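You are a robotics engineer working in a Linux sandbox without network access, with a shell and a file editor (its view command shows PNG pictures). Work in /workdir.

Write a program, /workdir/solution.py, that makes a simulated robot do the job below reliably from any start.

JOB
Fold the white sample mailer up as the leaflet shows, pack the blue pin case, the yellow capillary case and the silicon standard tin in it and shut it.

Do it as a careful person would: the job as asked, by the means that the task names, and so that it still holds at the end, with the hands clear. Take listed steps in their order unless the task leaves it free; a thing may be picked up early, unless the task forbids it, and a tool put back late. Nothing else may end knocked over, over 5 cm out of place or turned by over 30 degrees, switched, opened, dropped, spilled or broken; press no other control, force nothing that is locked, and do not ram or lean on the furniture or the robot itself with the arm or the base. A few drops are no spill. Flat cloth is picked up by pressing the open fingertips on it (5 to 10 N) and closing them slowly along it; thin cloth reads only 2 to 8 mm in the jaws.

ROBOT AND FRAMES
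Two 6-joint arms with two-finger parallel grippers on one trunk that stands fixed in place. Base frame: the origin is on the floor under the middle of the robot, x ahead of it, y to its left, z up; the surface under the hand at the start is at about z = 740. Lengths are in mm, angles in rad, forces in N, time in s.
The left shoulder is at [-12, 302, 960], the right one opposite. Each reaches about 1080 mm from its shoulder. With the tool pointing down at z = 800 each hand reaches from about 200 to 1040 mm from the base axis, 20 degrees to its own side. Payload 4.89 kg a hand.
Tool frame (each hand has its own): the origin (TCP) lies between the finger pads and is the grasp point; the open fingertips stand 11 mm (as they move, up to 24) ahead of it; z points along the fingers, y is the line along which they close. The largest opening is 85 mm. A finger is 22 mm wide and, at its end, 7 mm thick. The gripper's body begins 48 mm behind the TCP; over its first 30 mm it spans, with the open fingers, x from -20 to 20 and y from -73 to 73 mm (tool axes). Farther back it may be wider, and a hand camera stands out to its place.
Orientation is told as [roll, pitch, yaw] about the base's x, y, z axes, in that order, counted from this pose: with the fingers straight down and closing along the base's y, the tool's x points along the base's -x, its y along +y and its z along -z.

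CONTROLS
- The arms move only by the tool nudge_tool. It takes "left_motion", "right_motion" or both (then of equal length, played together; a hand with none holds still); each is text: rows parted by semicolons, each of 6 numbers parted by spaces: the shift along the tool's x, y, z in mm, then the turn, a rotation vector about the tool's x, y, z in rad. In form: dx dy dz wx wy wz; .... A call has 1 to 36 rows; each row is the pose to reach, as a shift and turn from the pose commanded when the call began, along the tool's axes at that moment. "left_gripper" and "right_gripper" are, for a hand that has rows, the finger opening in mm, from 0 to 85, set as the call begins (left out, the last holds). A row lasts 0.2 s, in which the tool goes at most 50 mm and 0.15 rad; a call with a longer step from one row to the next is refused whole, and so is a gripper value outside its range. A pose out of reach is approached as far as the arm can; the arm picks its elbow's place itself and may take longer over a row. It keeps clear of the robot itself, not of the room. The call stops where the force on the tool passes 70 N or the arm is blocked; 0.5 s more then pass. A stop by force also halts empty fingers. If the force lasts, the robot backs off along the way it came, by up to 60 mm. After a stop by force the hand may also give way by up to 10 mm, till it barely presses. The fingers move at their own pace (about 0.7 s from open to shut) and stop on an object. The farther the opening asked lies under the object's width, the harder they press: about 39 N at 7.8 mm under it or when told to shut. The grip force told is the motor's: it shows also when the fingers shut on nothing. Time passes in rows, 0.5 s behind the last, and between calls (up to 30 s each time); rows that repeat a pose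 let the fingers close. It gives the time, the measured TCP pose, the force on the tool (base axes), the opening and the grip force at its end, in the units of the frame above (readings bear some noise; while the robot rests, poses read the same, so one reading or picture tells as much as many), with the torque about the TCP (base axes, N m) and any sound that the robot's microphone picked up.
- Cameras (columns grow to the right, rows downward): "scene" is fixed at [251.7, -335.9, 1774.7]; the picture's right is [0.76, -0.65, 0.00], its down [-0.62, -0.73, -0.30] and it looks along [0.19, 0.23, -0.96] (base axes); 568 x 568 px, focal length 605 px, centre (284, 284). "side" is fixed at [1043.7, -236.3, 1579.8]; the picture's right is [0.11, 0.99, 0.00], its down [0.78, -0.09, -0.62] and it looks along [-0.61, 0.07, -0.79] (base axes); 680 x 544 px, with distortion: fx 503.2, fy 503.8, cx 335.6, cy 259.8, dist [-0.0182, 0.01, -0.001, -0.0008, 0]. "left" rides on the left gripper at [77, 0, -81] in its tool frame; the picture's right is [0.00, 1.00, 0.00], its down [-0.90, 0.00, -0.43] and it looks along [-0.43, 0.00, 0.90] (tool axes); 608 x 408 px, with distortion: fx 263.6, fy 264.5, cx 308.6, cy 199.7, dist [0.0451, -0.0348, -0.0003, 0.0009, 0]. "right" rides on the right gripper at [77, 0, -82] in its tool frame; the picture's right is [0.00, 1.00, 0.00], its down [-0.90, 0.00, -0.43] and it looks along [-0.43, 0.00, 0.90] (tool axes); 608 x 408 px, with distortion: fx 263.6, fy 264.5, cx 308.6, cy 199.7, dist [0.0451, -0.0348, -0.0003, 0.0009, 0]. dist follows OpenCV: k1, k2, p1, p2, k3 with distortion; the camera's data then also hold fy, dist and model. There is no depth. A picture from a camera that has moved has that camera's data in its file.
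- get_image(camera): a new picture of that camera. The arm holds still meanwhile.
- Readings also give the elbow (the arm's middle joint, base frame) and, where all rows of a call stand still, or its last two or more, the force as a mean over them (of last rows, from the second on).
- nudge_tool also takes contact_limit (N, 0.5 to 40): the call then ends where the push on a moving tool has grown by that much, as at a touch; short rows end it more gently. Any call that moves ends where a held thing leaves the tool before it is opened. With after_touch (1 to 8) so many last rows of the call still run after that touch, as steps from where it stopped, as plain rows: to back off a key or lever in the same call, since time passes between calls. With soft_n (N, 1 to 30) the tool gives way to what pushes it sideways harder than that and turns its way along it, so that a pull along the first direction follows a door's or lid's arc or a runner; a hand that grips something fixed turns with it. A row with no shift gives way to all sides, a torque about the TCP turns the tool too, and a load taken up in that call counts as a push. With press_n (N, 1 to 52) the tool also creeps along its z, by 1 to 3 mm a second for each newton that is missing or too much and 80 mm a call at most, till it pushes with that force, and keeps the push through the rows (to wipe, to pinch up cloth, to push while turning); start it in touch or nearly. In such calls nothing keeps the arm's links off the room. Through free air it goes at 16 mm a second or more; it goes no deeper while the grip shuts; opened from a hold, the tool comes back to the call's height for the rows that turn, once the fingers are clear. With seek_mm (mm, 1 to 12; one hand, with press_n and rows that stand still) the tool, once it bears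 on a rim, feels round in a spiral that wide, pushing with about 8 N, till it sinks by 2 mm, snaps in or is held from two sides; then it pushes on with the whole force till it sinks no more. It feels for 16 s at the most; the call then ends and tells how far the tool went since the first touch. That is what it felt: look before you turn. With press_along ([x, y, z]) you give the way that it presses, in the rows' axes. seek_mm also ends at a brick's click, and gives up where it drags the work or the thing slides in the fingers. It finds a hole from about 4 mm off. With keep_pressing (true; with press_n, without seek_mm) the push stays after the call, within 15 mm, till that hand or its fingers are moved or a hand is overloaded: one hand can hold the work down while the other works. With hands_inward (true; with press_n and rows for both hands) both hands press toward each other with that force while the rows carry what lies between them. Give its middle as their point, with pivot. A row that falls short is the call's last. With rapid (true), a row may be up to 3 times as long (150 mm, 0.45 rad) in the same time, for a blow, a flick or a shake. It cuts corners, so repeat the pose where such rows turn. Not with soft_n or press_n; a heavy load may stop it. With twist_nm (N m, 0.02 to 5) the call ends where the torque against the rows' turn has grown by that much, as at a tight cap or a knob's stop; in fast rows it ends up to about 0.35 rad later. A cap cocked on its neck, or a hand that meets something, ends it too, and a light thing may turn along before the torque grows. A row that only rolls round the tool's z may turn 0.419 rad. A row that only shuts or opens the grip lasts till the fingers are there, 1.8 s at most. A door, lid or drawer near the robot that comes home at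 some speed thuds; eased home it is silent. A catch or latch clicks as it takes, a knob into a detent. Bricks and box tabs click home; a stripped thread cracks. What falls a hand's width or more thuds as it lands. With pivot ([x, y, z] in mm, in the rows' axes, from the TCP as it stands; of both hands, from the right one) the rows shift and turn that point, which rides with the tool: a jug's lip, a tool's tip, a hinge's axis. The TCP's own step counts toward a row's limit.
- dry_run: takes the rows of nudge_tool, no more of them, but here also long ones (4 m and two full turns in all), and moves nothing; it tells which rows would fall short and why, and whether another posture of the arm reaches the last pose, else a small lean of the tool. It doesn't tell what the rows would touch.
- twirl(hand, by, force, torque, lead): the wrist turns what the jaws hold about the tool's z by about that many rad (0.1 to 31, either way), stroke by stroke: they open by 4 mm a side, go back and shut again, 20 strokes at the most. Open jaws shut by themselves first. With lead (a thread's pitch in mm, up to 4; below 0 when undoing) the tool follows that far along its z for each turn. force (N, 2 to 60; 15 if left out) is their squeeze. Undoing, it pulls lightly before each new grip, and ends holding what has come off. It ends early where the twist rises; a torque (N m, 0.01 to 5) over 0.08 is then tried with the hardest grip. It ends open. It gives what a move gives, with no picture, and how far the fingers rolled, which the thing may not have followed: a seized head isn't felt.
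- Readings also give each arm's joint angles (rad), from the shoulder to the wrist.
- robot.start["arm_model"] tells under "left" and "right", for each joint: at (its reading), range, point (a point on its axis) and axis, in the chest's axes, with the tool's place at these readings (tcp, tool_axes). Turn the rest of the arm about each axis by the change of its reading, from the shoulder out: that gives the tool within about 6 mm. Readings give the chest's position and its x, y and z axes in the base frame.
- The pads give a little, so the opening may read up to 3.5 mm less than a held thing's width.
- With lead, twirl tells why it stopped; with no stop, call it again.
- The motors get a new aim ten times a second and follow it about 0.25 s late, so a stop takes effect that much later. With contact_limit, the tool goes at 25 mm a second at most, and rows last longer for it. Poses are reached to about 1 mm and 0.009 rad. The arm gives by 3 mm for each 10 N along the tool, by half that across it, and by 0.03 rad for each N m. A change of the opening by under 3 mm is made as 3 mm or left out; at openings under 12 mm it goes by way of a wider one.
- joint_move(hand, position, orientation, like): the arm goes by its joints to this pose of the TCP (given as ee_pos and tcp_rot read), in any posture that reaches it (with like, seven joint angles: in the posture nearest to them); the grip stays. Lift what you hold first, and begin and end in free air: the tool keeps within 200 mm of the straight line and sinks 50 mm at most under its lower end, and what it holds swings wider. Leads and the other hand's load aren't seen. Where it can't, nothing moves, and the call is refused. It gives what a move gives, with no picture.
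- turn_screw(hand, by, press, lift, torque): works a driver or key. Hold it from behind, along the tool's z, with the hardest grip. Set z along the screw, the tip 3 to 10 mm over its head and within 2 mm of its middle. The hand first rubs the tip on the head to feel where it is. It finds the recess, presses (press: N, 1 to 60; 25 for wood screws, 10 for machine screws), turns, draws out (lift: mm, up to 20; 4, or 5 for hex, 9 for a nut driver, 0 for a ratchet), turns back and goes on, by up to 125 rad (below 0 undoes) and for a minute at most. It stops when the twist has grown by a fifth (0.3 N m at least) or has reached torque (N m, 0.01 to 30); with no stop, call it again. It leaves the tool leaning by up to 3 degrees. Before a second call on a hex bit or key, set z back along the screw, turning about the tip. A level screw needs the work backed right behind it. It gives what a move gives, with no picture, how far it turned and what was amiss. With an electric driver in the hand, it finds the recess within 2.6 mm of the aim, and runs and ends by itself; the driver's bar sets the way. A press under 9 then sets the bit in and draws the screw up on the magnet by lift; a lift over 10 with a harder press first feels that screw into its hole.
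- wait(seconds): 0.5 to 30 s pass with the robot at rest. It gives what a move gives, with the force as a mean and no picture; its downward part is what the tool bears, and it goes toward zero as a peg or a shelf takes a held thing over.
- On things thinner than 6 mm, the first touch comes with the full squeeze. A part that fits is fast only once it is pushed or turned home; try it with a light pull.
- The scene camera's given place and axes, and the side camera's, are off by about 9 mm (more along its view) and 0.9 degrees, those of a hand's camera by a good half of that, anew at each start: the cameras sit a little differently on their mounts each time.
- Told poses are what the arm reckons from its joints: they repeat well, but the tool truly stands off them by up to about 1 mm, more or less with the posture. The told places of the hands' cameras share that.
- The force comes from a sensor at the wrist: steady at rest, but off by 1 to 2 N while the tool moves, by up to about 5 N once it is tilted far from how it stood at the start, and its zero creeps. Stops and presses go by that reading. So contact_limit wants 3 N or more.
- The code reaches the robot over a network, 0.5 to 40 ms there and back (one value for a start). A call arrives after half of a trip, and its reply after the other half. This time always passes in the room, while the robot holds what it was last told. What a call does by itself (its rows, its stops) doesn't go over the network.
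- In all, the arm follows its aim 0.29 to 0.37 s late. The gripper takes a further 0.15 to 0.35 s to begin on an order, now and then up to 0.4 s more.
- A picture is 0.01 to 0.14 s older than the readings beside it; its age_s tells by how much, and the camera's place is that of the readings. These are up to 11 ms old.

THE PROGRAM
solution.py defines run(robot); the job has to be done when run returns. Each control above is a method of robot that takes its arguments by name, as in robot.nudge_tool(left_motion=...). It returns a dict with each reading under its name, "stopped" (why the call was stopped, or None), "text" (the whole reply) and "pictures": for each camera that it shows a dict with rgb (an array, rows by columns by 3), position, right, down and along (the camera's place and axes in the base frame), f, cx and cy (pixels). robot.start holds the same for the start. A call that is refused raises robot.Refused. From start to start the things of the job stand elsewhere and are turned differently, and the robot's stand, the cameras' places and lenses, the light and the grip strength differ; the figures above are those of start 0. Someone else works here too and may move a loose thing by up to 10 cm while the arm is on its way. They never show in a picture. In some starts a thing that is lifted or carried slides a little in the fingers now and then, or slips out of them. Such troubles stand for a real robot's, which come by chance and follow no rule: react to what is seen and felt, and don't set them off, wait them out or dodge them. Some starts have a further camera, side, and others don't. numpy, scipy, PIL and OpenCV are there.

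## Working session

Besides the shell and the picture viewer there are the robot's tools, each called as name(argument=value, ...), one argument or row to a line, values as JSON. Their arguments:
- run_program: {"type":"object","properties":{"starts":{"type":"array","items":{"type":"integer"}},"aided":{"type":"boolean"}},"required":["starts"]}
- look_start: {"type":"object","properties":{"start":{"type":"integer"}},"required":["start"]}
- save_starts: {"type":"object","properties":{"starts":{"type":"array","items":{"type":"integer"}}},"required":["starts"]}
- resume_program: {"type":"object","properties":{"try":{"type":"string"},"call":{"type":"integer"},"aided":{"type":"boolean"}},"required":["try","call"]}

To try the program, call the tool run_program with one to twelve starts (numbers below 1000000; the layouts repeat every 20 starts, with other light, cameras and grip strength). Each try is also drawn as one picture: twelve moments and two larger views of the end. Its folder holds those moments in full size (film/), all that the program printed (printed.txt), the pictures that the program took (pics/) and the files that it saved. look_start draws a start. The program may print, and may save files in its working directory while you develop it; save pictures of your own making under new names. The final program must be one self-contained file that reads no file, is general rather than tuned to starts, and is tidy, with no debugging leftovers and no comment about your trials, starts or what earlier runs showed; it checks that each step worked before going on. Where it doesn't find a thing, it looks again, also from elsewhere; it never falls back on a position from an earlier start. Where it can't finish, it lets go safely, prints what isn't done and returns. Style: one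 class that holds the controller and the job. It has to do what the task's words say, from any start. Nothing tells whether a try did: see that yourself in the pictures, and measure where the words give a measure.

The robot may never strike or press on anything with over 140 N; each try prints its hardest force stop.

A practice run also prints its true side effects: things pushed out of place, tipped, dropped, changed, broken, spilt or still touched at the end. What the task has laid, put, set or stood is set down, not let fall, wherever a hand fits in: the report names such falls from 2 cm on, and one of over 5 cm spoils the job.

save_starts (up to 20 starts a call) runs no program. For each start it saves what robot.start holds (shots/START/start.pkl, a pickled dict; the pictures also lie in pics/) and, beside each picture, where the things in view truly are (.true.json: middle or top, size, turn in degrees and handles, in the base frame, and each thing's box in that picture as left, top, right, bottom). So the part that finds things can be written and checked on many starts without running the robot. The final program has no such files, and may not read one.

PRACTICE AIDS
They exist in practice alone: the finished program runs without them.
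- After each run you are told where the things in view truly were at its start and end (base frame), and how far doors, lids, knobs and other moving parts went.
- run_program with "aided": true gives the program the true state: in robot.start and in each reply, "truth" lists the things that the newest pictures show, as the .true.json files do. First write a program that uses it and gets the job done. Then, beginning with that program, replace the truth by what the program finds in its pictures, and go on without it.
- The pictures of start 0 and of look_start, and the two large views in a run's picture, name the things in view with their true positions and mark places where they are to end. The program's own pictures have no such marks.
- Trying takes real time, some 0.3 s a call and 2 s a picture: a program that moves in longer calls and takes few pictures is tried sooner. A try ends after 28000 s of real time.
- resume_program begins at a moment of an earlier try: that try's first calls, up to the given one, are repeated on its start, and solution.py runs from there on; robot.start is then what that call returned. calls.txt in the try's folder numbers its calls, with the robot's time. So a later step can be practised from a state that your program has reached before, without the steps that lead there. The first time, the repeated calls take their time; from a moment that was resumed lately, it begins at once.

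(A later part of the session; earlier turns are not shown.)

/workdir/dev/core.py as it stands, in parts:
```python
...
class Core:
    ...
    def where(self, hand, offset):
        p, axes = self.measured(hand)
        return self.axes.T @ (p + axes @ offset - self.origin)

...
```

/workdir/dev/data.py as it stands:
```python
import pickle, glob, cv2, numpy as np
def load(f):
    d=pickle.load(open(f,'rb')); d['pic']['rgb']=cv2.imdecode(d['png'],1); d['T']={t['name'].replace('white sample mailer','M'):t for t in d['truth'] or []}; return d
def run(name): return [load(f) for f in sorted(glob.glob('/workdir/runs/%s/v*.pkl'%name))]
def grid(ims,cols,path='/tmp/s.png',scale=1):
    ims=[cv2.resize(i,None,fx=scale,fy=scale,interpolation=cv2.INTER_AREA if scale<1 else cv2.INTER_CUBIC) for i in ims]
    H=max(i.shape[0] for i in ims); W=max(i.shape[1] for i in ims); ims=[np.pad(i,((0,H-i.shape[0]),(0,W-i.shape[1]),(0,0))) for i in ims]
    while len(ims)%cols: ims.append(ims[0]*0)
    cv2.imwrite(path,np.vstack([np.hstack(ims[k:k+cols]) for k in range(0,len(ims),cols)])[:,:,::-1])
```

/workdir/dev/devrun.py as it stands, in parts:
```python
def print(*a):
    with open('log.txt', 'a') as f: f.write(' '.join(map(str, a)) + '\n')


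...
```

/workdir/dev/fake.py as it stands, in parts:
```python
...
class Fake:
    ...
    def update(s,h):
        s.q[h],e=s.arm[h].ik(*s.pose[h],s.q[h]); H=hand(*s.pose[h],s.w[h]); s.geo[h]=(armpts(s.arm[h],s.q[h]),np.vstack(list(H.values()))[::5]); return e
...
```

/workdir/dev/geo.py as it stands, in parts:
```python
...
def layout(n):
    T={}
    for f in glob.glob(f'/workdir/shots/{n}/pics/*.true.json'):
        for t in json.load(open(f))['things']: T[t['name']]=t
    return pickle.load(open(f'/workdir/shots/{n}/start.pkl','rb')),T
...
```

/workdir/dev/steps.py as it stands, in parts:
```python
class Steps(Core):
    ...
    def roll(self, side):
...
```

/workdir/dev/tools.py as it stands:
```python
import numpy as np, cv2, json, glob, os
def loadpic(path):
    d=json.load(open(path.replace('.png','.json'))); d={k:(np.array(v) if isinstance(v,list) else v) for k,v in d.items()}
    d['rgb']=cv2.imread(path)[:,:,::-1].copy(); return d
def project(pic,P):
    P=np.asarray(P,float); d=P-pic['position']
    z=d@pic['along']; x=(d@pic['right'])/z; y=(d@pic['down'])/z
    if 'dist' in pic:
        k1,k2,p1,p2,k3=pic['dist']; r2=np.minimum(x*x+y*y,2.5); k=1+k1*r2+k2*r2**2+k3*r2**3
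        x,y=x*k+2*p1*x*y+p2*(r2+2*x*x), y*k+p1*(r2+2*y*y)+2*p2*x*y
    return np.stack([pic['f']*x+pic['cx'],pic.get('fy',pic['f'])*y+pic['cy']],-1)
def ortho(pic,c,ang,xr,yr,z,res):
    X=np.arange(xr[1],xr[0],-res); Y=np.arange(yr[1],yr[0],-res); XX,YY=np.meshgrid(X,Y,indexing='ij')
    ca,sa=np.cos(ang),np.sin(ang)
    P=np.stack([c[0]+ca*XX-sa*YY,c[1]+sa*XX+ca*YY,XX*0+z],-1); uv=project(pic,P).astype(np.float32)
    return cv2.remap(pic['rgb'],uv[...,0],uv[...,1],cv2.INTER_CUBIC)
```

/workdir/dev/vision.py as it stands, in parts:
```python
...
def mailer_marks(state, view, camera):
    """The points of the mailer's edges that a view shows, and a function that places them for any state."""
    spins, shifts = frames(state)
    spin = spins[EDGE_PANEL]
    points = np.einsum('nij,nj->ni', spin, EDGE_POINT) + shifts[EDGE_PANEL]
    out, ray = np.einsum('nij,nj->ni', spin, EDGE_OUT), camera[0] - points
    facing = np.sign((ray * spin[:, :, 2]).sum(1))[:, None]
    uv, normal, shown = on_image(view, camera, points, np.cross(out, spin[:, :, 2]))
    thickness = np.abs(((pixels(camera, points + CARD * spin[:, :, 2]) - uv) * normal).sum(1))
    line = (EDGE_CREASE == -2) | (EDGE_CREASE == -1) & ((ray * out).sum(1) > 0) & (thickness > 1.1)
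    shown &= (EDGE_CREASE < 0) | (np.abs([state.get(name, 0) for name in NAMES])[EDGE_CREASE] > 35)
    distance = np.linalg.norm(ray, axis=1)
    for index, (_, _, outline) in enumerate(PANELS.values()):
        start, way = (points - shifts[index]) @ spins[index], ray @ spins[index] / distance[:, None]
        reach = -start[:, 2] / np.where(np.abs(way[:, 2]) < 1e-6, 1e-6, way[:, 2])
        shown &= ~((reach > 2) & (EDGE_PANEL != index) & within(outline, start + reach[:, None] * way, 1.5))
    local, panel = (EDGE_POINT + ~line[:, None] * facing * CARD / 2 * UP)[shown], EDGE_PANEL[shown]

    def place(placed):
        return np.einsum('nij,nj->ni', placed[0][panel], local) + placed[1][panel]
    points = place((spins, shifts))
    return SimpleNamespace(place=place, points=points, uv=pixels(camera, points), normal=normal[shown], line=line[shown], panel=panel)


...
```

View /tmp/s.png

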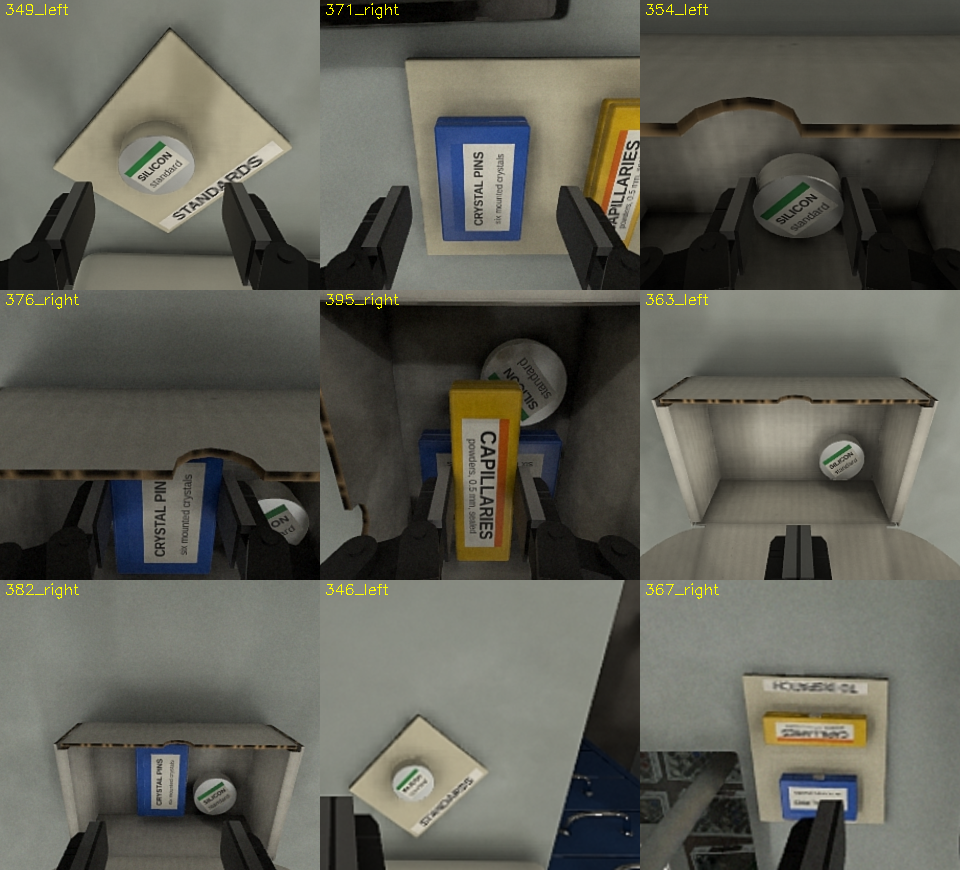

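```bash
cd /workdir && python3 - <<'EOF'
import sys; sys.path.insert(0,'/workdir/dev')
from geo import *
s,T=layout(12)
for k in ('white sample mailer inside','white sample mailer','blue pin case','yellow capillary case','silicon standard tin','dispatch board'): print(T[k])
EOF
```

```text
{'name': 'white sample mailer inside', 'top': [470.0, 17.0, 743.0], 'size': [132.0, 76.0], 'yaw': -90.0}
{'name': 'white sample mailer', 'centre': [466.0, 17.0, 741.0], 'size': [176.0, 103.0, 3.0], 'yaw': -90.0, 'tilt': 0, 'foot_top_z': [740.0, 743.0], 'box': [77, -41, 233, 60]}
{'name': 'blue pin case', 'centre': [616.0, -293.0, 756.0], 'size': [80.0, 50.0, 16.0], 'yaw': -92.0, 'tilt': 0, 'foot_top_z': [748.0, 764.0], 'box': [-46, 116, 14, 155]}
{'name': 'yellow capillary case', 'centre': [536.0, -290.0, 756.0], 'size': [100.0, 30.0, 16.0], 'yaw': -92.0, 'tilt': 0, 'foot_top_z': [748.0, 764.0], 'box': [-47, 65, 0, 99]}
{'name': 'silicon standard tin', 'centre': [590.0, 328.0, 756.0], 'size': [43.0, 42.0, 16.0], 'yaw': 141.0, 'tilt': 0, 'foot_top_z': [748.0, 764.0], 'box': [375, 100, 409, 132]}
{'name': 'dispatch board', 'centre': [571.0, -291.0, 744.0], 'size': [140.0, 170.0, 8.0], 'yaw': -92.0, 'tilt': 0, 'foot_top_z': [740.0, 748.0], 'box': [-54, 33, 43, 163]}
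```

```bash
mkdir -p /workdir/src && cd /workdir && cat > src/a_model.py <<'EOF'
"""Folds the sample mailer up, packs the two cases and the tin in it and shuts it.

One hand holds the mailer while the other bends a crease well past its angle, so that it springs back to about square.
The hands' cameras, calibrated on the flat blank, fit a jointed model of the mailer to its edges before and after each step.
Places on the mailer are given in its own frame: origin on the table under the base's middle, x toward the lid, y to the left.
Lengths are in mm and angles in degrees; side is 1 for left and -1 for right.
"""
import re
from functools import partial
from types import SimpleNamespace

import cv2
import numpy as np
from scipy.ndimage import distance_transform_edt, maximum_filter
from scipy.optimize import least_squares
from scipy.spatial.transform import Rotation

HAND = {1: 'left', -1: 'right'}
DOWN = np.diag([-1.0, 1.0, -1.0])
UP = np.array([0.0, 0.0, 1.0])
TABLE = 740.0
CARD = 2.5
POSE = ['x', 'y', 'heading']
THICK = 16.0


class Trouble(Exception):
    """A step went wrong and may be tried again."""


class Failure(Exception):
    """The job cannot go on."""


# ---------------------------------------------------------------- geometry

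def unit(vector):
    return np.asarray(vector, float) / np.linalg.norm(vector)


def turn(axis, degrees):
    return cv2.Rodrigues(np.asarray(axis, float) * np.radians(degrees))[0]


def tool(yaw=0.0, back=0.0, left=0.0):
    """Tool axes: pointing down, turned by yaw, the wrist leaning toward +x by back and toward +y by left."""
    wrist = [np.tan(np.radians(back)), np.tan(np.radians(left)), 1.0]
    return Rotation.align_vectors([unit(wrist)], [UP])[0].as_matrix() @ turn(UP, yaw) @ DOWN


def tip(opening=0.0):
    """Where the middle of the fingertips is, in tool axes."""
    return UP * np.interp(opening, [0, 15, 30, 45, 60, 72, 85], [24.3, 24.5, 23.9, 22.2, 19.0, 16.0, 11.2])


def foremost(axes, direction):
    """The point of the tool that lies on a face which the shut fingertips push in a direction."""
    way = axes.T @ unit(direction)
    return tip() + way * (11 * abs(way[0]) + 7 * abs(way[1]))


def swing(crease, flat, toward, radius, angle):
    """A point on the outer face of a flap folded by angle, and the direction in which it goes on folding."""
    cos, sin = np.cos(np.radians(angle)), np.sin(np.radians(angle))
    flat, toward = np.asarray(flat, float), np.asarray(toward, float)
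    onward = cos * toward - sin * flat
    return crease + radius * (cos * flat + sin * toward) - CARD / 2 * onward, onward


def lid_frame(angle):
    """The lid's crease, the direction in which the lid runs from it and the direction in which it shuts."""
    cos, sin = np.cos(np.radians(angle)), np.sin(np.radians(angle))
    return np.array([52.7, 0, 69.25]), np.array([-sin, 0, cos]), np.array([-cos, 0, -sin])


def on_tuck(lid, tuck, radius):
    crease, along, _ = lid_frame(lid)
    return crease + 99.5 * along + radius * lid_frame(lid + tuck)[1]


def borders(outline):
    """The sides of a convex outline: their starts, their ends and their outward normals."""
    starts = np.array(outline, float)
    ends = np.roll(starts, -1, axis=0)
    out = (ends - starts)[:, ::-1] * [1, -1] / np.linalg.norm(ends - starts, axis=1, keepdims=True)
    return starts, ends, out * np.sign(out[0] @ (starts[0] - starts.mean(0)))


def dots(outline, spacing=4.0):
    """Points all along an outline, and the outward normal at each."""
    rows = []
    for start, end, out in zip(*borders(outline)):
        count = max(1, round(np.linalg.norm(end - start) / spacing))
        rows += [(*(start + (end - start) * (k + 0.5) / count), 0, *out, 0) for k in range(count)]
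    return np.hsplit(np.array(rows), 2)


def within(outline, points, margin=0.0):
    starts, _, out = borders(outline)
    return (points[..., :2] @ out.T - (starts * out).sum(1)).max(-1) < margin


def rectangle(length, width):
    return [(x * length / 2, y * width / 2) for x, y in ((-1, -1), (1, -1), (1, 1), (-1, 1))]


# ---------------------------------------------------------------- the things of the job

def blank():
    """The mailer's panels as they lie flat: parent, direction away from the crease, and outline from the crease on."""
    panels = {
        'base': (None, None, rectangle(103, 176)),
        'front': ('base', (-1, 0), [(-51.5, -85), (-51.5, 85), (-119.5, 85), (-119.5, -85)]),
        'back': ('base', (1, 0), [(51.5, -85), (51.5, 85), (119.5, 85), (119.5, -85)]),
        'lid': ('back', (1, 0), [(119.5, -77), (119.5, 77), (219, 77), (219, -77)]),
        'tuck': ('lid', (1, 0), [(219, -72.5), (219, 72.5), (262, 72.5), (275, 66), (280, 53),
                                 (280, -53), (275, -66), (262, -72.5)])}
    ear = [(116.5, 84.7), (54.5, 84.7), (54.5, 128), (58, 132.3), (100.5, 132.3), (116.5, 105.7)]
    for side, name in HAND.items():
        for part, parent, outline in (
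                ('back ear', 'back', ear),
                ('front ear', 'front', [(-x, y) for x, y in ear]),
                ('wing', 'lid', [(213, 77), (122, 77), (125.3, 92), (134, 106.5), (149, 124), (165, 136), (193, 136)]),
                ('wall', 'base', [(-53, 88), (53, 88), (53, 156), (-53, 156)]),
                ('ridge', f'{name} wall', [(-49, 156), (49, 156), (49, 163), (-49, 163)]),
                ('liner', f'{name} ridge', [(-48, 163), (48, 163), (45.5, 229), (-45.5, 229)])):
            panels[f'{name} {part}'] = (parent, (0, side), [(x, side * y) for x, y in outline])
    return panels


PANELS = blank()
NAMES = list(PANELS)
CUT, SLOT = -1, -2


def mailer_edges():
    """Points on the mailer's edges: their panel, place, outward normal and kind (CUT, SLOT or the crease they lie on)."""
    rows = [(0, x, side * 81.7, CARD / 2, 0, 1, 0, SLOT) for side in HAND for x in np.linspace(-9, 9, 7)]
    for index, (name, (parent, _, outline)) in enumerate(PANELS.items()):
        points, out = dots(outline)
        kind = np.full(len(points), CUT)
        for other, (its_parent, _, its_outline) in PANELS.items():
            if name == its_parent or other == parent:
                kind[within(its_outline, points, 0.4)] = index if other == parent else NAMES.index(other)
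        notch = (name == 'front') & (kind == CUT) & (np.abs(points[:, 1]) < 13)
        rows += list(np.column_stack([np.full(len(points), index), points, out, kind])[~notch])
    table = np.array(rows)
    return SimpleNamespace(panel=table[:, 0].astype(int), point=table[:, 1:4], out=table[:, 4:7], kind=table[:, 7].astype(int))


EDGES = mailer_edges()


def frames(state):
    """The rotations and shifts that take the panels from the flat blank to their places in the room."""
    placed = {'base': (turn(UP, state['heading']), np.array([state['x'], state['y'], TABLE + CARD / 2]))}
    for name in NAMES[1:]:
        parent, (dx, dy), outline = PANELS[name]
        fold, crease = turn((dy, -dx, 0), state[name]), np.array([*outline[0], 0])
        spin, shift = placed[parent]
        placed[name] = spin @ fold, shift + spin @ (crease - fold @ crease)
    return [np.array(column) for column in zip(*placed.values())]


# The tint is what sets a thing's colour apart, from the logarithms of red, green and blue; patch is its area in mm^2.
TIN = SimpleNamespace(name='silicon standard tin', width=42, round=True, patch=(25, 500),
                      outline=[(21 * np.cos(a), 21 * np.sin(a)) for a in np.arange(32) * np.pi / 16],
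                      tint=lambda r, g, b: (g - r > 0.22) & (g - b > 0.07))
BLUE = SimpleNamespace(name='blue pin case', width=50, round=False, patch=(500, 7000), outline=rectangle(80, 50),
                       tint=lambda r, g, b: (b - r > 0.55) & (b - g > 0.3))
YELLOW = SimpleNamespace(name='yellow capillary case', width=30, round=False, patch=(400, 6000), outline=rectangle(100, 30),
                         tint=lambda r, g, b: (r - b > 0.75) & (g - b > 0.5))
EOF
cat > src/b_vision.py <<'EOF'


# ---------------------------------------------------------------- finding edges in pictures

def make_view(picture, hand):
    """A picture freed of distortion, with its camera and the derivatives by which edges are found."""
    lens = np.array([[picture['f'], 0, picture['cx']], [0, picture.get('fy', picture['f']), picture['cy']], [0, 0, 1]])
    rgb = cv2.undistort(np.ascontiguousarray(picture['rgb']), lens, np.array(picture.get('dist', np.zeros(5)), float))
    log = np.log(rgb.astype(np.float32) + 10)
    light = cv2.GaussianBlur(log.mean(2), (0, 0), 0.8)
    warmth = cv2.GaussianBlur(log[..., 0] - log[..., 2], (0, 0), 1.2)
    black = ((light < np.percentile(light, 70) - 0.75) & (np.abs(warmth) < 0.45)).astype(np.uint8)
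    hidden = cv2.dilate(cv2.morphologyEx(black, cv2.MORPH_OPEN, np.ones((7, 7))) | (rgb.max(2) == 0), np.ones((9, 9)))

    def derive(image, *orders):
        return [cv2.Sobel(image, -1, dx, dy) / (8 if dx + dy == 1 else 4) for dx, dy in orders]
    return SimpleNamespace(
        hand=hand, lens=lens, log=log, shown=1 - hidden.astype(np.float32),
        slopes=np.dstack(derive(light, (1, 0), (0, 1)) + derive(1.5 * warmth, (1, 0), (0, 1))),
        bends=np.dstack(derive(light, (2, 0), (1, 1), (0, 2))), position=np.array(picture['position'], float),
        axes=np.array([picture['right'], picture['down'], picture['along']], float))


def mounted(view, mount):
    """A view's camera, corrected by its mount's shift (mm), turn (degrees) and zoom (per cent)."""
    zoom = np.diag([1 + mount[6] / 100, 1 + mount[6] / 100, 1])
    return SimpleNamespace(place=view.position + mount[:3] @ view.axes, matrix=view.lens @ zoom @ turn(mount[3:6], 1) @ view.axes)


def pixels(camera, points):
    seen = (points - camera.place) @ camera.matrix.T
    return seen[..., :2] / np.maximum(seen[..., 2:], 1)


def sample(image, uv):
    uv = np.ascontiguousarray(np.clip(uv, -9, 9999), np.float32)
    return cv2.remap(image, uv.reshape(len(uv), -1, 2), None, cv2.INTER_LINEAR).reshape(uv.shape[:-1] + image.shape[2:])


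def step_strength(slopes, nx, ny):
    """How sharply light and warmth change along the direction (nx, ny)."""
    lx, ly, wx, wy = np.moveaxis(slopes, -1, 0)
    return np.maximum(np.hypot(lx * nx + ly * ny, wx * nx + wy * ny) - 0.7 * np.abs(lx * ny - ly * nx), 0)


def line_strength(bends, nx, ny):
    """How strong a dark line runs across the direction (nx, ny)."""
    xx, xy, yy = np.moveaxis(bends, -1, 0)
    return np.maximum(0.6 * (xx * nx * nx + 2 * xy * nx * ny + yy * ny * ny), 0)


def clearness(strength):
    return strength ** 2 / (strength ** 2 + 0.02 ** 2)


def edge_normals(camera, points, along):
    """The normals in the picture of edges through the points; zero for an edge that is seen end on."""
    normal = (pixels(camera, points + along) - pixels(camera, points))[:, ::-1] * [1, -1]
    length = np.linalg.norm(normal, axis=1, keepdims=True)
    return normal / np.maximum(length, 1e-6) * (length > 0.2)


def mailer_marks(state, camera):
    """The points of the mailer's edges that it turns to a camera. Cut edges show as dark lines, the others as steps."""
    spins, shifts = frames(state)
    spin = spins[EDGES.panel]
    points = np.einsum('nij,nj->ni', spin, EDGES.point) + shifts[EDGES.panel]
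    out, face, ray = np.einsum('nij,nj->ni', spin, EDGES.out), spin[:, :, 2], camera.place - points
    ray /= np.linalg.norm(ray, axis=1, keepdims=True)
    normal = edge_normals(camera, points, np.cross(out, face))
    thickness = np.abs(((pixels(camera, points + CARD * face) - pixels(camera, points)) * normal).sum(1))
    line = (EDGES.kind == SLOT) | (EDGES.kind == CUT) & ((ray * out).sum(1) > 0) & (thickness > 1.1)
    shown = normal.any(1) & ((EDGES.kind < 0) | (np.abs([state.get(name, 0) for name in NAMES])[EDGES.kind] > 35))
    for index, (_, _, outline) in enumerate(PANELS.values()):
        start, way = (points - shifts[index]) @ spins[index], ray @ spins[index]
        reach = -start[:, 2] / np.where(np.abs(way[:, 2]) < 1e-6, 1e-6, way[:, 2])
        shown &= ~((reach > 2) & (EDGES.panel != index) & within(outline, start + reach[:, None] * way, 1.5))
    local = (EDGES.point + (~line * np.sign((ray * face).sum(1)))[:, None] * CARD / 2 * UP)[shown]
    panel = EDGES.panel[shown]

    def place(state):
        spins, shifts = frames(state)
        return np.einsum('nij,nj->ni', spins[panel], local) + shifts[panel]
    return SimpleNamespace(place=place, normal=normal[shown], line=line[shown])


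def item_marks(item, state, camera):
    """The points of an item's top edge and of those bottom edges that it turns to a camera."""
    rim, out = dots(item.outline, 3.0)
    spin, middle = turn(UP, state['heading']), np.array([state['x'], state['y'], state['top']])
    ray = (camera.place - middle) @ spin - rim
    near = (ray * out).sum(1) > 0.2 * np.linalg.norm(ray, axis=1)
    local, out = np.vstack([rim, rim[near] - THICK * UP]), np.vstack([out, out[near]])

    def place(state):
        return local @ turn(UP, state['heading']).T + [state['x'], state['y'], state['top']]
    return SimpleNamespace(place=place, normal=edge_normals(camera, place(state), np.cross(out, UP) @ spin.T),
                           line=np.zeros(len(local), bool))


def match(view, camera, marks, state, reach):
    """Looks along the marks' normals for edges: where these lie, how clear they are, and which marks the view shows."""
    uv = pixels(camera, marks.place(state))
    offsets = np.arange(-reach - 0.5, reach + 0.6, 0.5)
    scan, (nx, ny) = uv[:, None] + offsets[:, None] * marks.normal[:, None], marks.normal.T[..., None]
    strength = sample(view.shown, scan) * np.where(marks.line[:, None], line_strength(sample(view.bends, scan), nx, ny),
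                                                   step_strength(sample(view.slopes, scan), nx, ny))
    before, here, after, offsets = strength[:, :-2], strength[:, 1:-1], strength[:, 2:], offsets[1:-1]
    peak = clearness(here) * ((here > before) & (here >= after))
    best = np.arange(len(uv)), np.argmax(peak * here ** 0.3 * np.exp(-0.5 * (offsets / reach) ** 2), axis=1)
    vertex = 0.25 * (after - before)[best] / np.maximum((2 * here - before - after)[best], 1e-6)
    offset, shown = offsets[best[1]] + np.clip(vertex, -0.25, 0.25), sample(view.shown, uv) > 0.9
    return SimpleNamespace(uv=uv + offset[:, None] * marks.normal, offset=offset, clear=peak[best] * shown, shown=shown)


def support(model, state, views, reach=1.5):
    """How many marks of a model the views show, and how many of these lie on clear edges."""
    found = [match(view, view.camera, model(state, view.camera), state, reach) for view in views]
    return (sum(one.shown.sum() for one in found),
            sum((one.clear * np.exp(-0.5 * (one.offset / reach) ** 2)).sum() for one in found))


def merit(model, state, views, reach=2.5):
    shown, met = support(model, state, views, reach)
    return met - 0.4 * shown


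def agreement(model, state, views):
    shown, met = support(model, state, views)
    return met / (shown + 5)


def fit(model, state, free, views, reaches, mounts=None):
    """Moves the free values of a state till the model lies on the views' edges. Mounts, if given, are corrected too."""
    hands = list(mounts or {})
    prior = np.r_[[state[name] for name in free], np.zeros(7 * len(hands))]
    spread = np.r_[[5 if name in PANELS else 10 for name in free], [6, 6, 6, 0.7, 0.7, 0.7, 0.3] * len(hands)]
    values = np.concatenate([prior[:len(free)]] + [mounts[hand] for hand in hands])

    def unpack(values):
        trial = dict(zip(hands, values[len(free):].reshape(-1, 7)))
        return {**state, **dict(zip(free, values))}, [mounted(view, trial[view.hand]) if hands else view.camera for view in views]

    for reach in reaches:
        now, cameras = unpack(values)
        marks = [model(now, camera) for camera in cameras]
        found = [match(view, camera, one, now, reach) for view, camera, one in zip(views, cameras, marks)]

        def misfit(values):
            trial, cameras = unpack(values)
            off = np.concatenate([edges.clear * ((pixels(camera, one.place(trial)) - edges.uv) * one.normal).sum(1)
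                                  for camera, one, edges in zip(cameras, marks, found)])
            softened = np.sign(off) * reach / 4 * np.sqrt(np.log1p((4 * off / reach) ** 2))
            return np.r_[(values - prior) / spread, softened]
        values = least_squares(misfit, values, x_scale=spread, max_nfev=12).x
    if hands:
        mounts.update(zip(hands, values[len(free):].reshape(-1, 7)))
        for view in views:
            view.camera = mounted(view, mounts[view.hand])
    return unpack(values)[0]


def search(model, state, views, span, step, angles, count):
    """The best few places of a model within a span of where the state has it, turned by any of the angles."""
    steps = np.arange(-span, span + 0.1, step)
    shifts = np.stack(np.meshgrid(steps, steps, [0.0], indexing='ij'), -1).reshape(-1, 3)
    scores = np.zeros((len(angles), len(shifts)), np.float32)
    for view in views:
        height, width = view.shown.shape
        maps = []
        for angle in np.arange(12) * np.pi / 12:
            clear = cv2.dilate(clearness(step_strength(view.slopes, np.cos(angle), np.sin(angle))).astype(np.float32), np.ones((5, 5)))
            maps.append(np.pad((cv2.GaussianBlur(clear, (0, 0), 2) - cv2.GaussianBlur(clear, (0, 0), 14)) * view.shown, 1))
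        maps, moved = np.array(maps), (shifts @ view.camera.matrix.T).astype(np.float32)
        for score, angle in zip(scores, angles):
            turned = {**state, 'heading': state['heading'] + angle}
            marks = model(turned, view.camera)
            some = slice(None, None, 1 + len(marks.normal) // 250)
            seen = ((marks.place(turned)[some] - view.camera.place) @ view.camera.matrix.T).astype(np.float32)[:, None] + moved
            u, v = np.moveaxis(seen[..., :2] / np.maximum(seen[..., 2:], 1), -1, 0) + 1.5
            way = np.round(np.arctan2(marks.normal[some, 1], marks.normal[some, 0]) * 12 / np.pi).astype(int) % 12
            score += maps[way[:, None], np.clip(v, 0, height + 1).astype(int), np.clip(u, 0, width + 1).astype(int)].mean(0)
    scores = scores.reshape(len(angles), len(steps), len(steps))
    peaks = np.argwhere(scores == maximum_filter(scores, 5))
    return [{**state, 'heading': state['heading'] + angles[k], 'x': state['x'] + steps[i], 'y': state['y'] + steps[j]}
            for k, i, j in peaks[np.argsort(-scores[tuple(peaks.T)])[:count]]]


def sweep(state, name, low, high, views):
    """The state with that angle of one crease which fits the views best."""
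    angles = np.arange(low, high + 0.1, {'back': 1.5, 'lid': 2}.get(name, 3))
    return max(({**state, name: angle} for angle in angles), key=lambda trial: merit(mailer_marks, trial, views))


def coloured_places(item, view, height):
    """Where patches of an item's colour and size would lie at a height."""
    tinted = item.tint(*np.moveaxis(cv2.GaussianBlur(view.log, (0, 0), 0.7), -1, 0)).astype(np.uint8)
    _, _, stats, middles = cv2.connectedComponentsWithStats(cv2.morphologyEx(tinted, cv2.MORPH_CLOSE, np.ones((5, 5))))
    for area, middle in zip(stats[1:, cv2.CC_STAT_AREA], middles[1:]):
        ray = np.linalg.solve(view.camera.matrix, [*middle, 1])
        depth = (height - view.camera.place[2]) / min(ray[2], -1e-3)
        if item.patch[0] < area * (depth / view.lens[0, 0]) ** 2 / -min(ray[2], -1e-3) < item.patch[1]:
            yield (view.camera.place + depth * ray)[:2]


def has_colour(item, state, views):
    """Whether the views show an item's colour on its top."""
    grid = np.stack(np.meshgrid(np.arange(-49, 50, 2), np.arange(-25, 26, 2), [0]), -1).reshape(-1, 3)
    points = grid[within(item.outline, grid, -1)] @ turn(UP, state['heading']).T + [state['x'], state['y'], state['top']]
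    return max(item.tint(*sample(view.log, pixels(view.camera, points)).T).mean() for view in views) > (0.02 if item.round else 0.25)


def find_item(item, views, places, span=15, tops=(THICK + 8,)):
    """The item as the views show it near one of the places, or None."""
    model, angles = partial(item_marks, item), [0] if item.round else np.arange(-90, 90, 5)
    free = ['x', 'y', 'top'] + ['heading'] * (not item.round)
    trials = [fit(model, trial, free, views, (4, 3, 2)) for x, y in places for top in tops
              for trial in search(model, {'x': x, 'y': y, 'top': TABLE + top, 'heading': 0}, views, span, 3, angles, 3)]
    trials = [trial for trial in trials if agreement(model, trial, views) > 0.5 and has_colour(item, trial, views)]
    return max(trials, key=lambda trial: merit(model, trial, views, 1.5), default=None)


def bare_table(state, views):
    """A function that tells how far points are from anything but bare table, from views of the flat blank."""
    corner, pitch = np.array([100.0, -600.0]), 4.0
    grid = np.dstack([corner + pitch * np.moveaxis(np.mgrid[:180, :300], 0, -1), np.full((180, 300), TABLE)])
    local = (grid - [state['x'], state['y'], TABLE]) @ turn(UP, state['heading'])
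    under, around = (np.any([within(outline, local, margin) for _, _, outline in PANELS.values()], 0) for margin in (6, 25))
    votes, looks = np.zeros(under.shape), np.zeros(under.shape)
    for view in views:
        uv = pixels(view.camera, grid)
        shown, colour = sample(view.shown, uv) > 0.9, sample(cv2.GaussianBlur(view.log, (0, 0), 1.5), uv)
        if (shown & around & ~under).any():
            colour = colour - np.median(colour[shown & around & ~under], 0)
            votes += shown & (np.abs(colour[..., 0] - colour[..., 2]) < 0.06) & (np.abs(colour.mean(2)) < 0.4)
            looks += shown
    bare = cv2.medianBlur((under | (votes > 0.4 * looks)).astype(np.uint8), 3)
    room = pitch * (distance_transform_edt(np.pad(bare, 1))[1:-1, 1:-1] - 0.5)

    def room_at(points):
        index = np.clip(np.round((points - corner) / pitch).astype(int), 0, np.array(room.shape) - 1)
        return room[index[..., 0], index[..., 1]]
    return room_at
EOF
cat > dev/vt.py <<'EOF'
import sys,time; sys.path.insert(0,'/workdir/dev')
from data import *
from tools import loadpic
exec(open('/workdir/src/a_model.py').read()+open('/workdir/src/b_vision.py').read())
np.set_printoptions(suppress=True,precision=2,linewidth=200)
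FLAT=dict(x=420.,y=0.,heading=0.,**{n:0. for n in NAMES[1:]})
def draw(view,state,model=mailer_marks,size=380):
    m=model(state,view.camera); f=match(view,view.camera,m,state,1.5); uv=pixels(view.camera,m.place(state))
    ok=f.shown; a=np.maximum(uv[ok].min(0)-15,0).astype(int); b=(uv[ok].max(0)+15).astype(int)
    im=np.clip(np.exp(view.log)-10,0,255).astype(np.uint8)[a[1]:b[1],a[0]:b[0]]; k=size/max(im.shape[:2]); im=cv2.resize(im,None,fx=k,fy=k,interpolation=cv2.INTER_CUBIC)
    for p,l,c in zip(uv[ok],m.line[ok],f.clear[ok]):
        q=((p-a+0.5)*k-0.5)*16; cv2.circle(im,(int(q[0]),int(q[1])),12,((255,0,0) if c<0.4 else (0,0,255) if l else (0,200,0)),-1,cv2.LINE_AA,4)
    return im
def pose(s): return np.array([s['x'],s['y'],s['heading']])
def view(pic,hand,m): v=make_view(pic,hand); v.camera=mounted(v,m[hand]); return v
def calib(D):
    m={h:np.zeros(7) for h in HAND.values()}; V=[view(d['pic'],d['cam'],m) for d in D[:10]]
    c=search(mailer_marks,FLAT,V[:2],240,8,np.arange(-90,91,3.),1)
    s=fit(mailer_marks,c[0],POSE,V[:2],(12,8,5),m); s=fit(mailer_marks,s,POSE,V,(12,8,5,3,2),m)
    return V,s,m
def old(run,name,m):
    f=glob.glob('/workdir/runs/%s*/pics/%s*.png'%(run,name))[0]; return view(loadpic(f),f[:-4].split('_')[-1],m)
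def short(s): return '%.1f %.1f %.1f | '%tuple(pose(s))+' '.join('%s=%.0f'%(''.join(w[0] for w in n.split()[:-1])+n.split()[-1][:3].title(),s[n]) for n in NAMES[1:] if abs(s[n])>1.5)
def both(**k): return {sd+' '+n.replace('_',' '):v for n,v in k.items() for sd in HAND.values()}
EOF
cat > /tmp/t.py <<'EOF'
exec(open('/workdir/dev/vt.py').read())
ims=[]
for r in ('036_start13','036_start20','036_start47','036_start12'):
    D=run(r); t=time.time(); V,s,m=calib(D); T={}
    for d in D: T.update(d['T'])
    print(r,pose(s),T['M']['centre'],T['M']['yaw']+90,'%.2f %.1fs'%(agreement(mailer_marks,s,V),time.time()-t),m['left'],m['right'])
    if r[-2:]=='12': pickle.dump(m,open('/tmp/m12.pkl','wb'))
    for it in (TIN,BLUE,YELLOW):
        out=[]
        for v in V:
            P=list(coloured_places(it,v,764)); f=find_item(it,[v],P)
            out.append('%d:'%len(P)+('-' if f is None else '%.0f/%.0f/%.0f(%.0f)'%(np.hypot(f['x']-T[it.name]['centre'][0],f['y']-T[it.name]['centre'][1]),f['top']-764,0 if it.round else (f['heading']-T[it.name]['yaw']+90)%180-90,100*agreement(partial(item_marks,it),f,[v]))))
        print('  ',it.name[:4],*out)
    room=bare_table(s,V); g=np.moveaxis(np.mgrid[800:100:-3,550:-550:-3],0,-1); ims.append(np.dstack([np.clip(room(g)*8,0,255).astype(np.uint8)]*3))
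grid(ims,2)
EOF
time python3 /tmp/t.py
```

```text
036_start13 [405.42  84.18 -50.25] [406.0, 83.0, 741.0] -50.0 0.86 4.7s [-0.31  0.23 -0.2   0.38 -0.39  0.1   0.27] [-1.23 -3.69  4.5   0.45 -0.01 -0.19  0.44]
   sili 1:1/-3/0(81) 1:1/-0/0(68) 0:- 1:2/-2/0(78) 1:4/-4/0(77) 2:1/-1/0(75) 0:- 1:2/-2/0(72) 1:- 1:4/-3/0(76)
   blue 0:- 0:- 1:39/1/-9(57) 0:- 1:- 2:3/-5/-0(65) 0:- 1:5/-9/-0(82) 1:1/-2/-1(88) 2:6/4/0(77)
   yell 0:- 1:11/0/-0(57) 1:33/-1/-6(60) 1:45/7/-1(62) 0:- 2:46/6/-0(67) 0:- 0:- 2:24/6/-0(78) 1:-
036_start20 [ 463.58 -154.88  -32.45] [463.0, -155.0, 741.0] -32.0 0.84 5.0s [-1.72 -1.23  7.89  0.8   0.22  0.02  0.18] [-3.96  2.21 -2.75 -0.32  0.29 -0.21  0.21]
   sili 1:1/1/0(77) 0:- 1:- 1:2/1/0(80) 0:- 1:3/-2/0(66) 0:- 0:- 0:- 2:-
   blue 2:1085/3/-51(66) 1:1/-8/-0(93) 1:6/-4/-0(61) 1:15/-15/-0(72) 0:- 1:64/4/89(50) 1:3/-1/-1(70) 1:6/-10/-0(90) 1:- 0:-
   yell 1:- 2:2/-8/-0(62) 2:11/-3/-0(53) 1:- 0:- 3:- 0:- 1:8/-12/-0(67) 1:9/-6/-0(58) 1:21/-6/-1(71)
036_start47 [359.66 -41.57  14.08] [360.0, -43.0, 741.0] 14.0 0.85 5.1s [ 1.24  1.97 -5.5   0.42 -0.12  0.17  0.13] [ 0.92  5.08  1.96  0.21 -0.62 -0.09 -0.16]
   sili 1:2/-4/0(82) 0:- 1:1/-2/0(84) 1:2/-1/0(82) 1:6/-6/0(82) 1:2/-2/0(76) 1:3/-4/0(67) 1:2/-2/0(77) 0:- 0:-
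   blue 2:- 1:4/-8/-0(83) 1:16/-7/7(62) 3:829/1/-66(61) 3:- 1:- 1:- 1:10/-14/-0(91) 1:40/-6/-2(54) 2:2/-3/-1(86)
   yell 0:- 2:- 1:- 0:- 0:- 2:40/-0/69(50) 0:- 1:11/-13/-0(84) 1:- 1:16/5/-0(65)
036_start12 [466.47  18.03   0.66] [466.0, 17.0, 741.0] 0.0 0.87 5.0s [ 2.34 -0.51 -2.71 -0.46  0.38  0.34  0.29] [-2.1  -2.58 -5.05  0.36 -0.08  0.2   0.45]
   sili 1:1/-3/0(84) 0:- 0:- 1:1/-1/0(82) 1:3/-3/0(82) 1:1/-2/0(78) 0:- 1:3/-2/0(71) 0:- 0:-
   blue 1:- 1:5/-7/0(88) 1:10/-3/1(65) 1:7/-3/1(81) 0:- 1:5/-5/0(70) 0:- 1:3/-8/-0(88) 1:0/-4/0(89) 2:10/-9/0(92)
   yell 2:- 2:5/-6/-0(78) 2:31/5/0(84) 1:19/-4/0(87) 0:- 3:- 1:- 1:3/-9/0(91) 2:1/-3/0(89) 1:7/-8/0(79)
real	0m44.085s
user	0m50.834s
sys	0m0.582s
```

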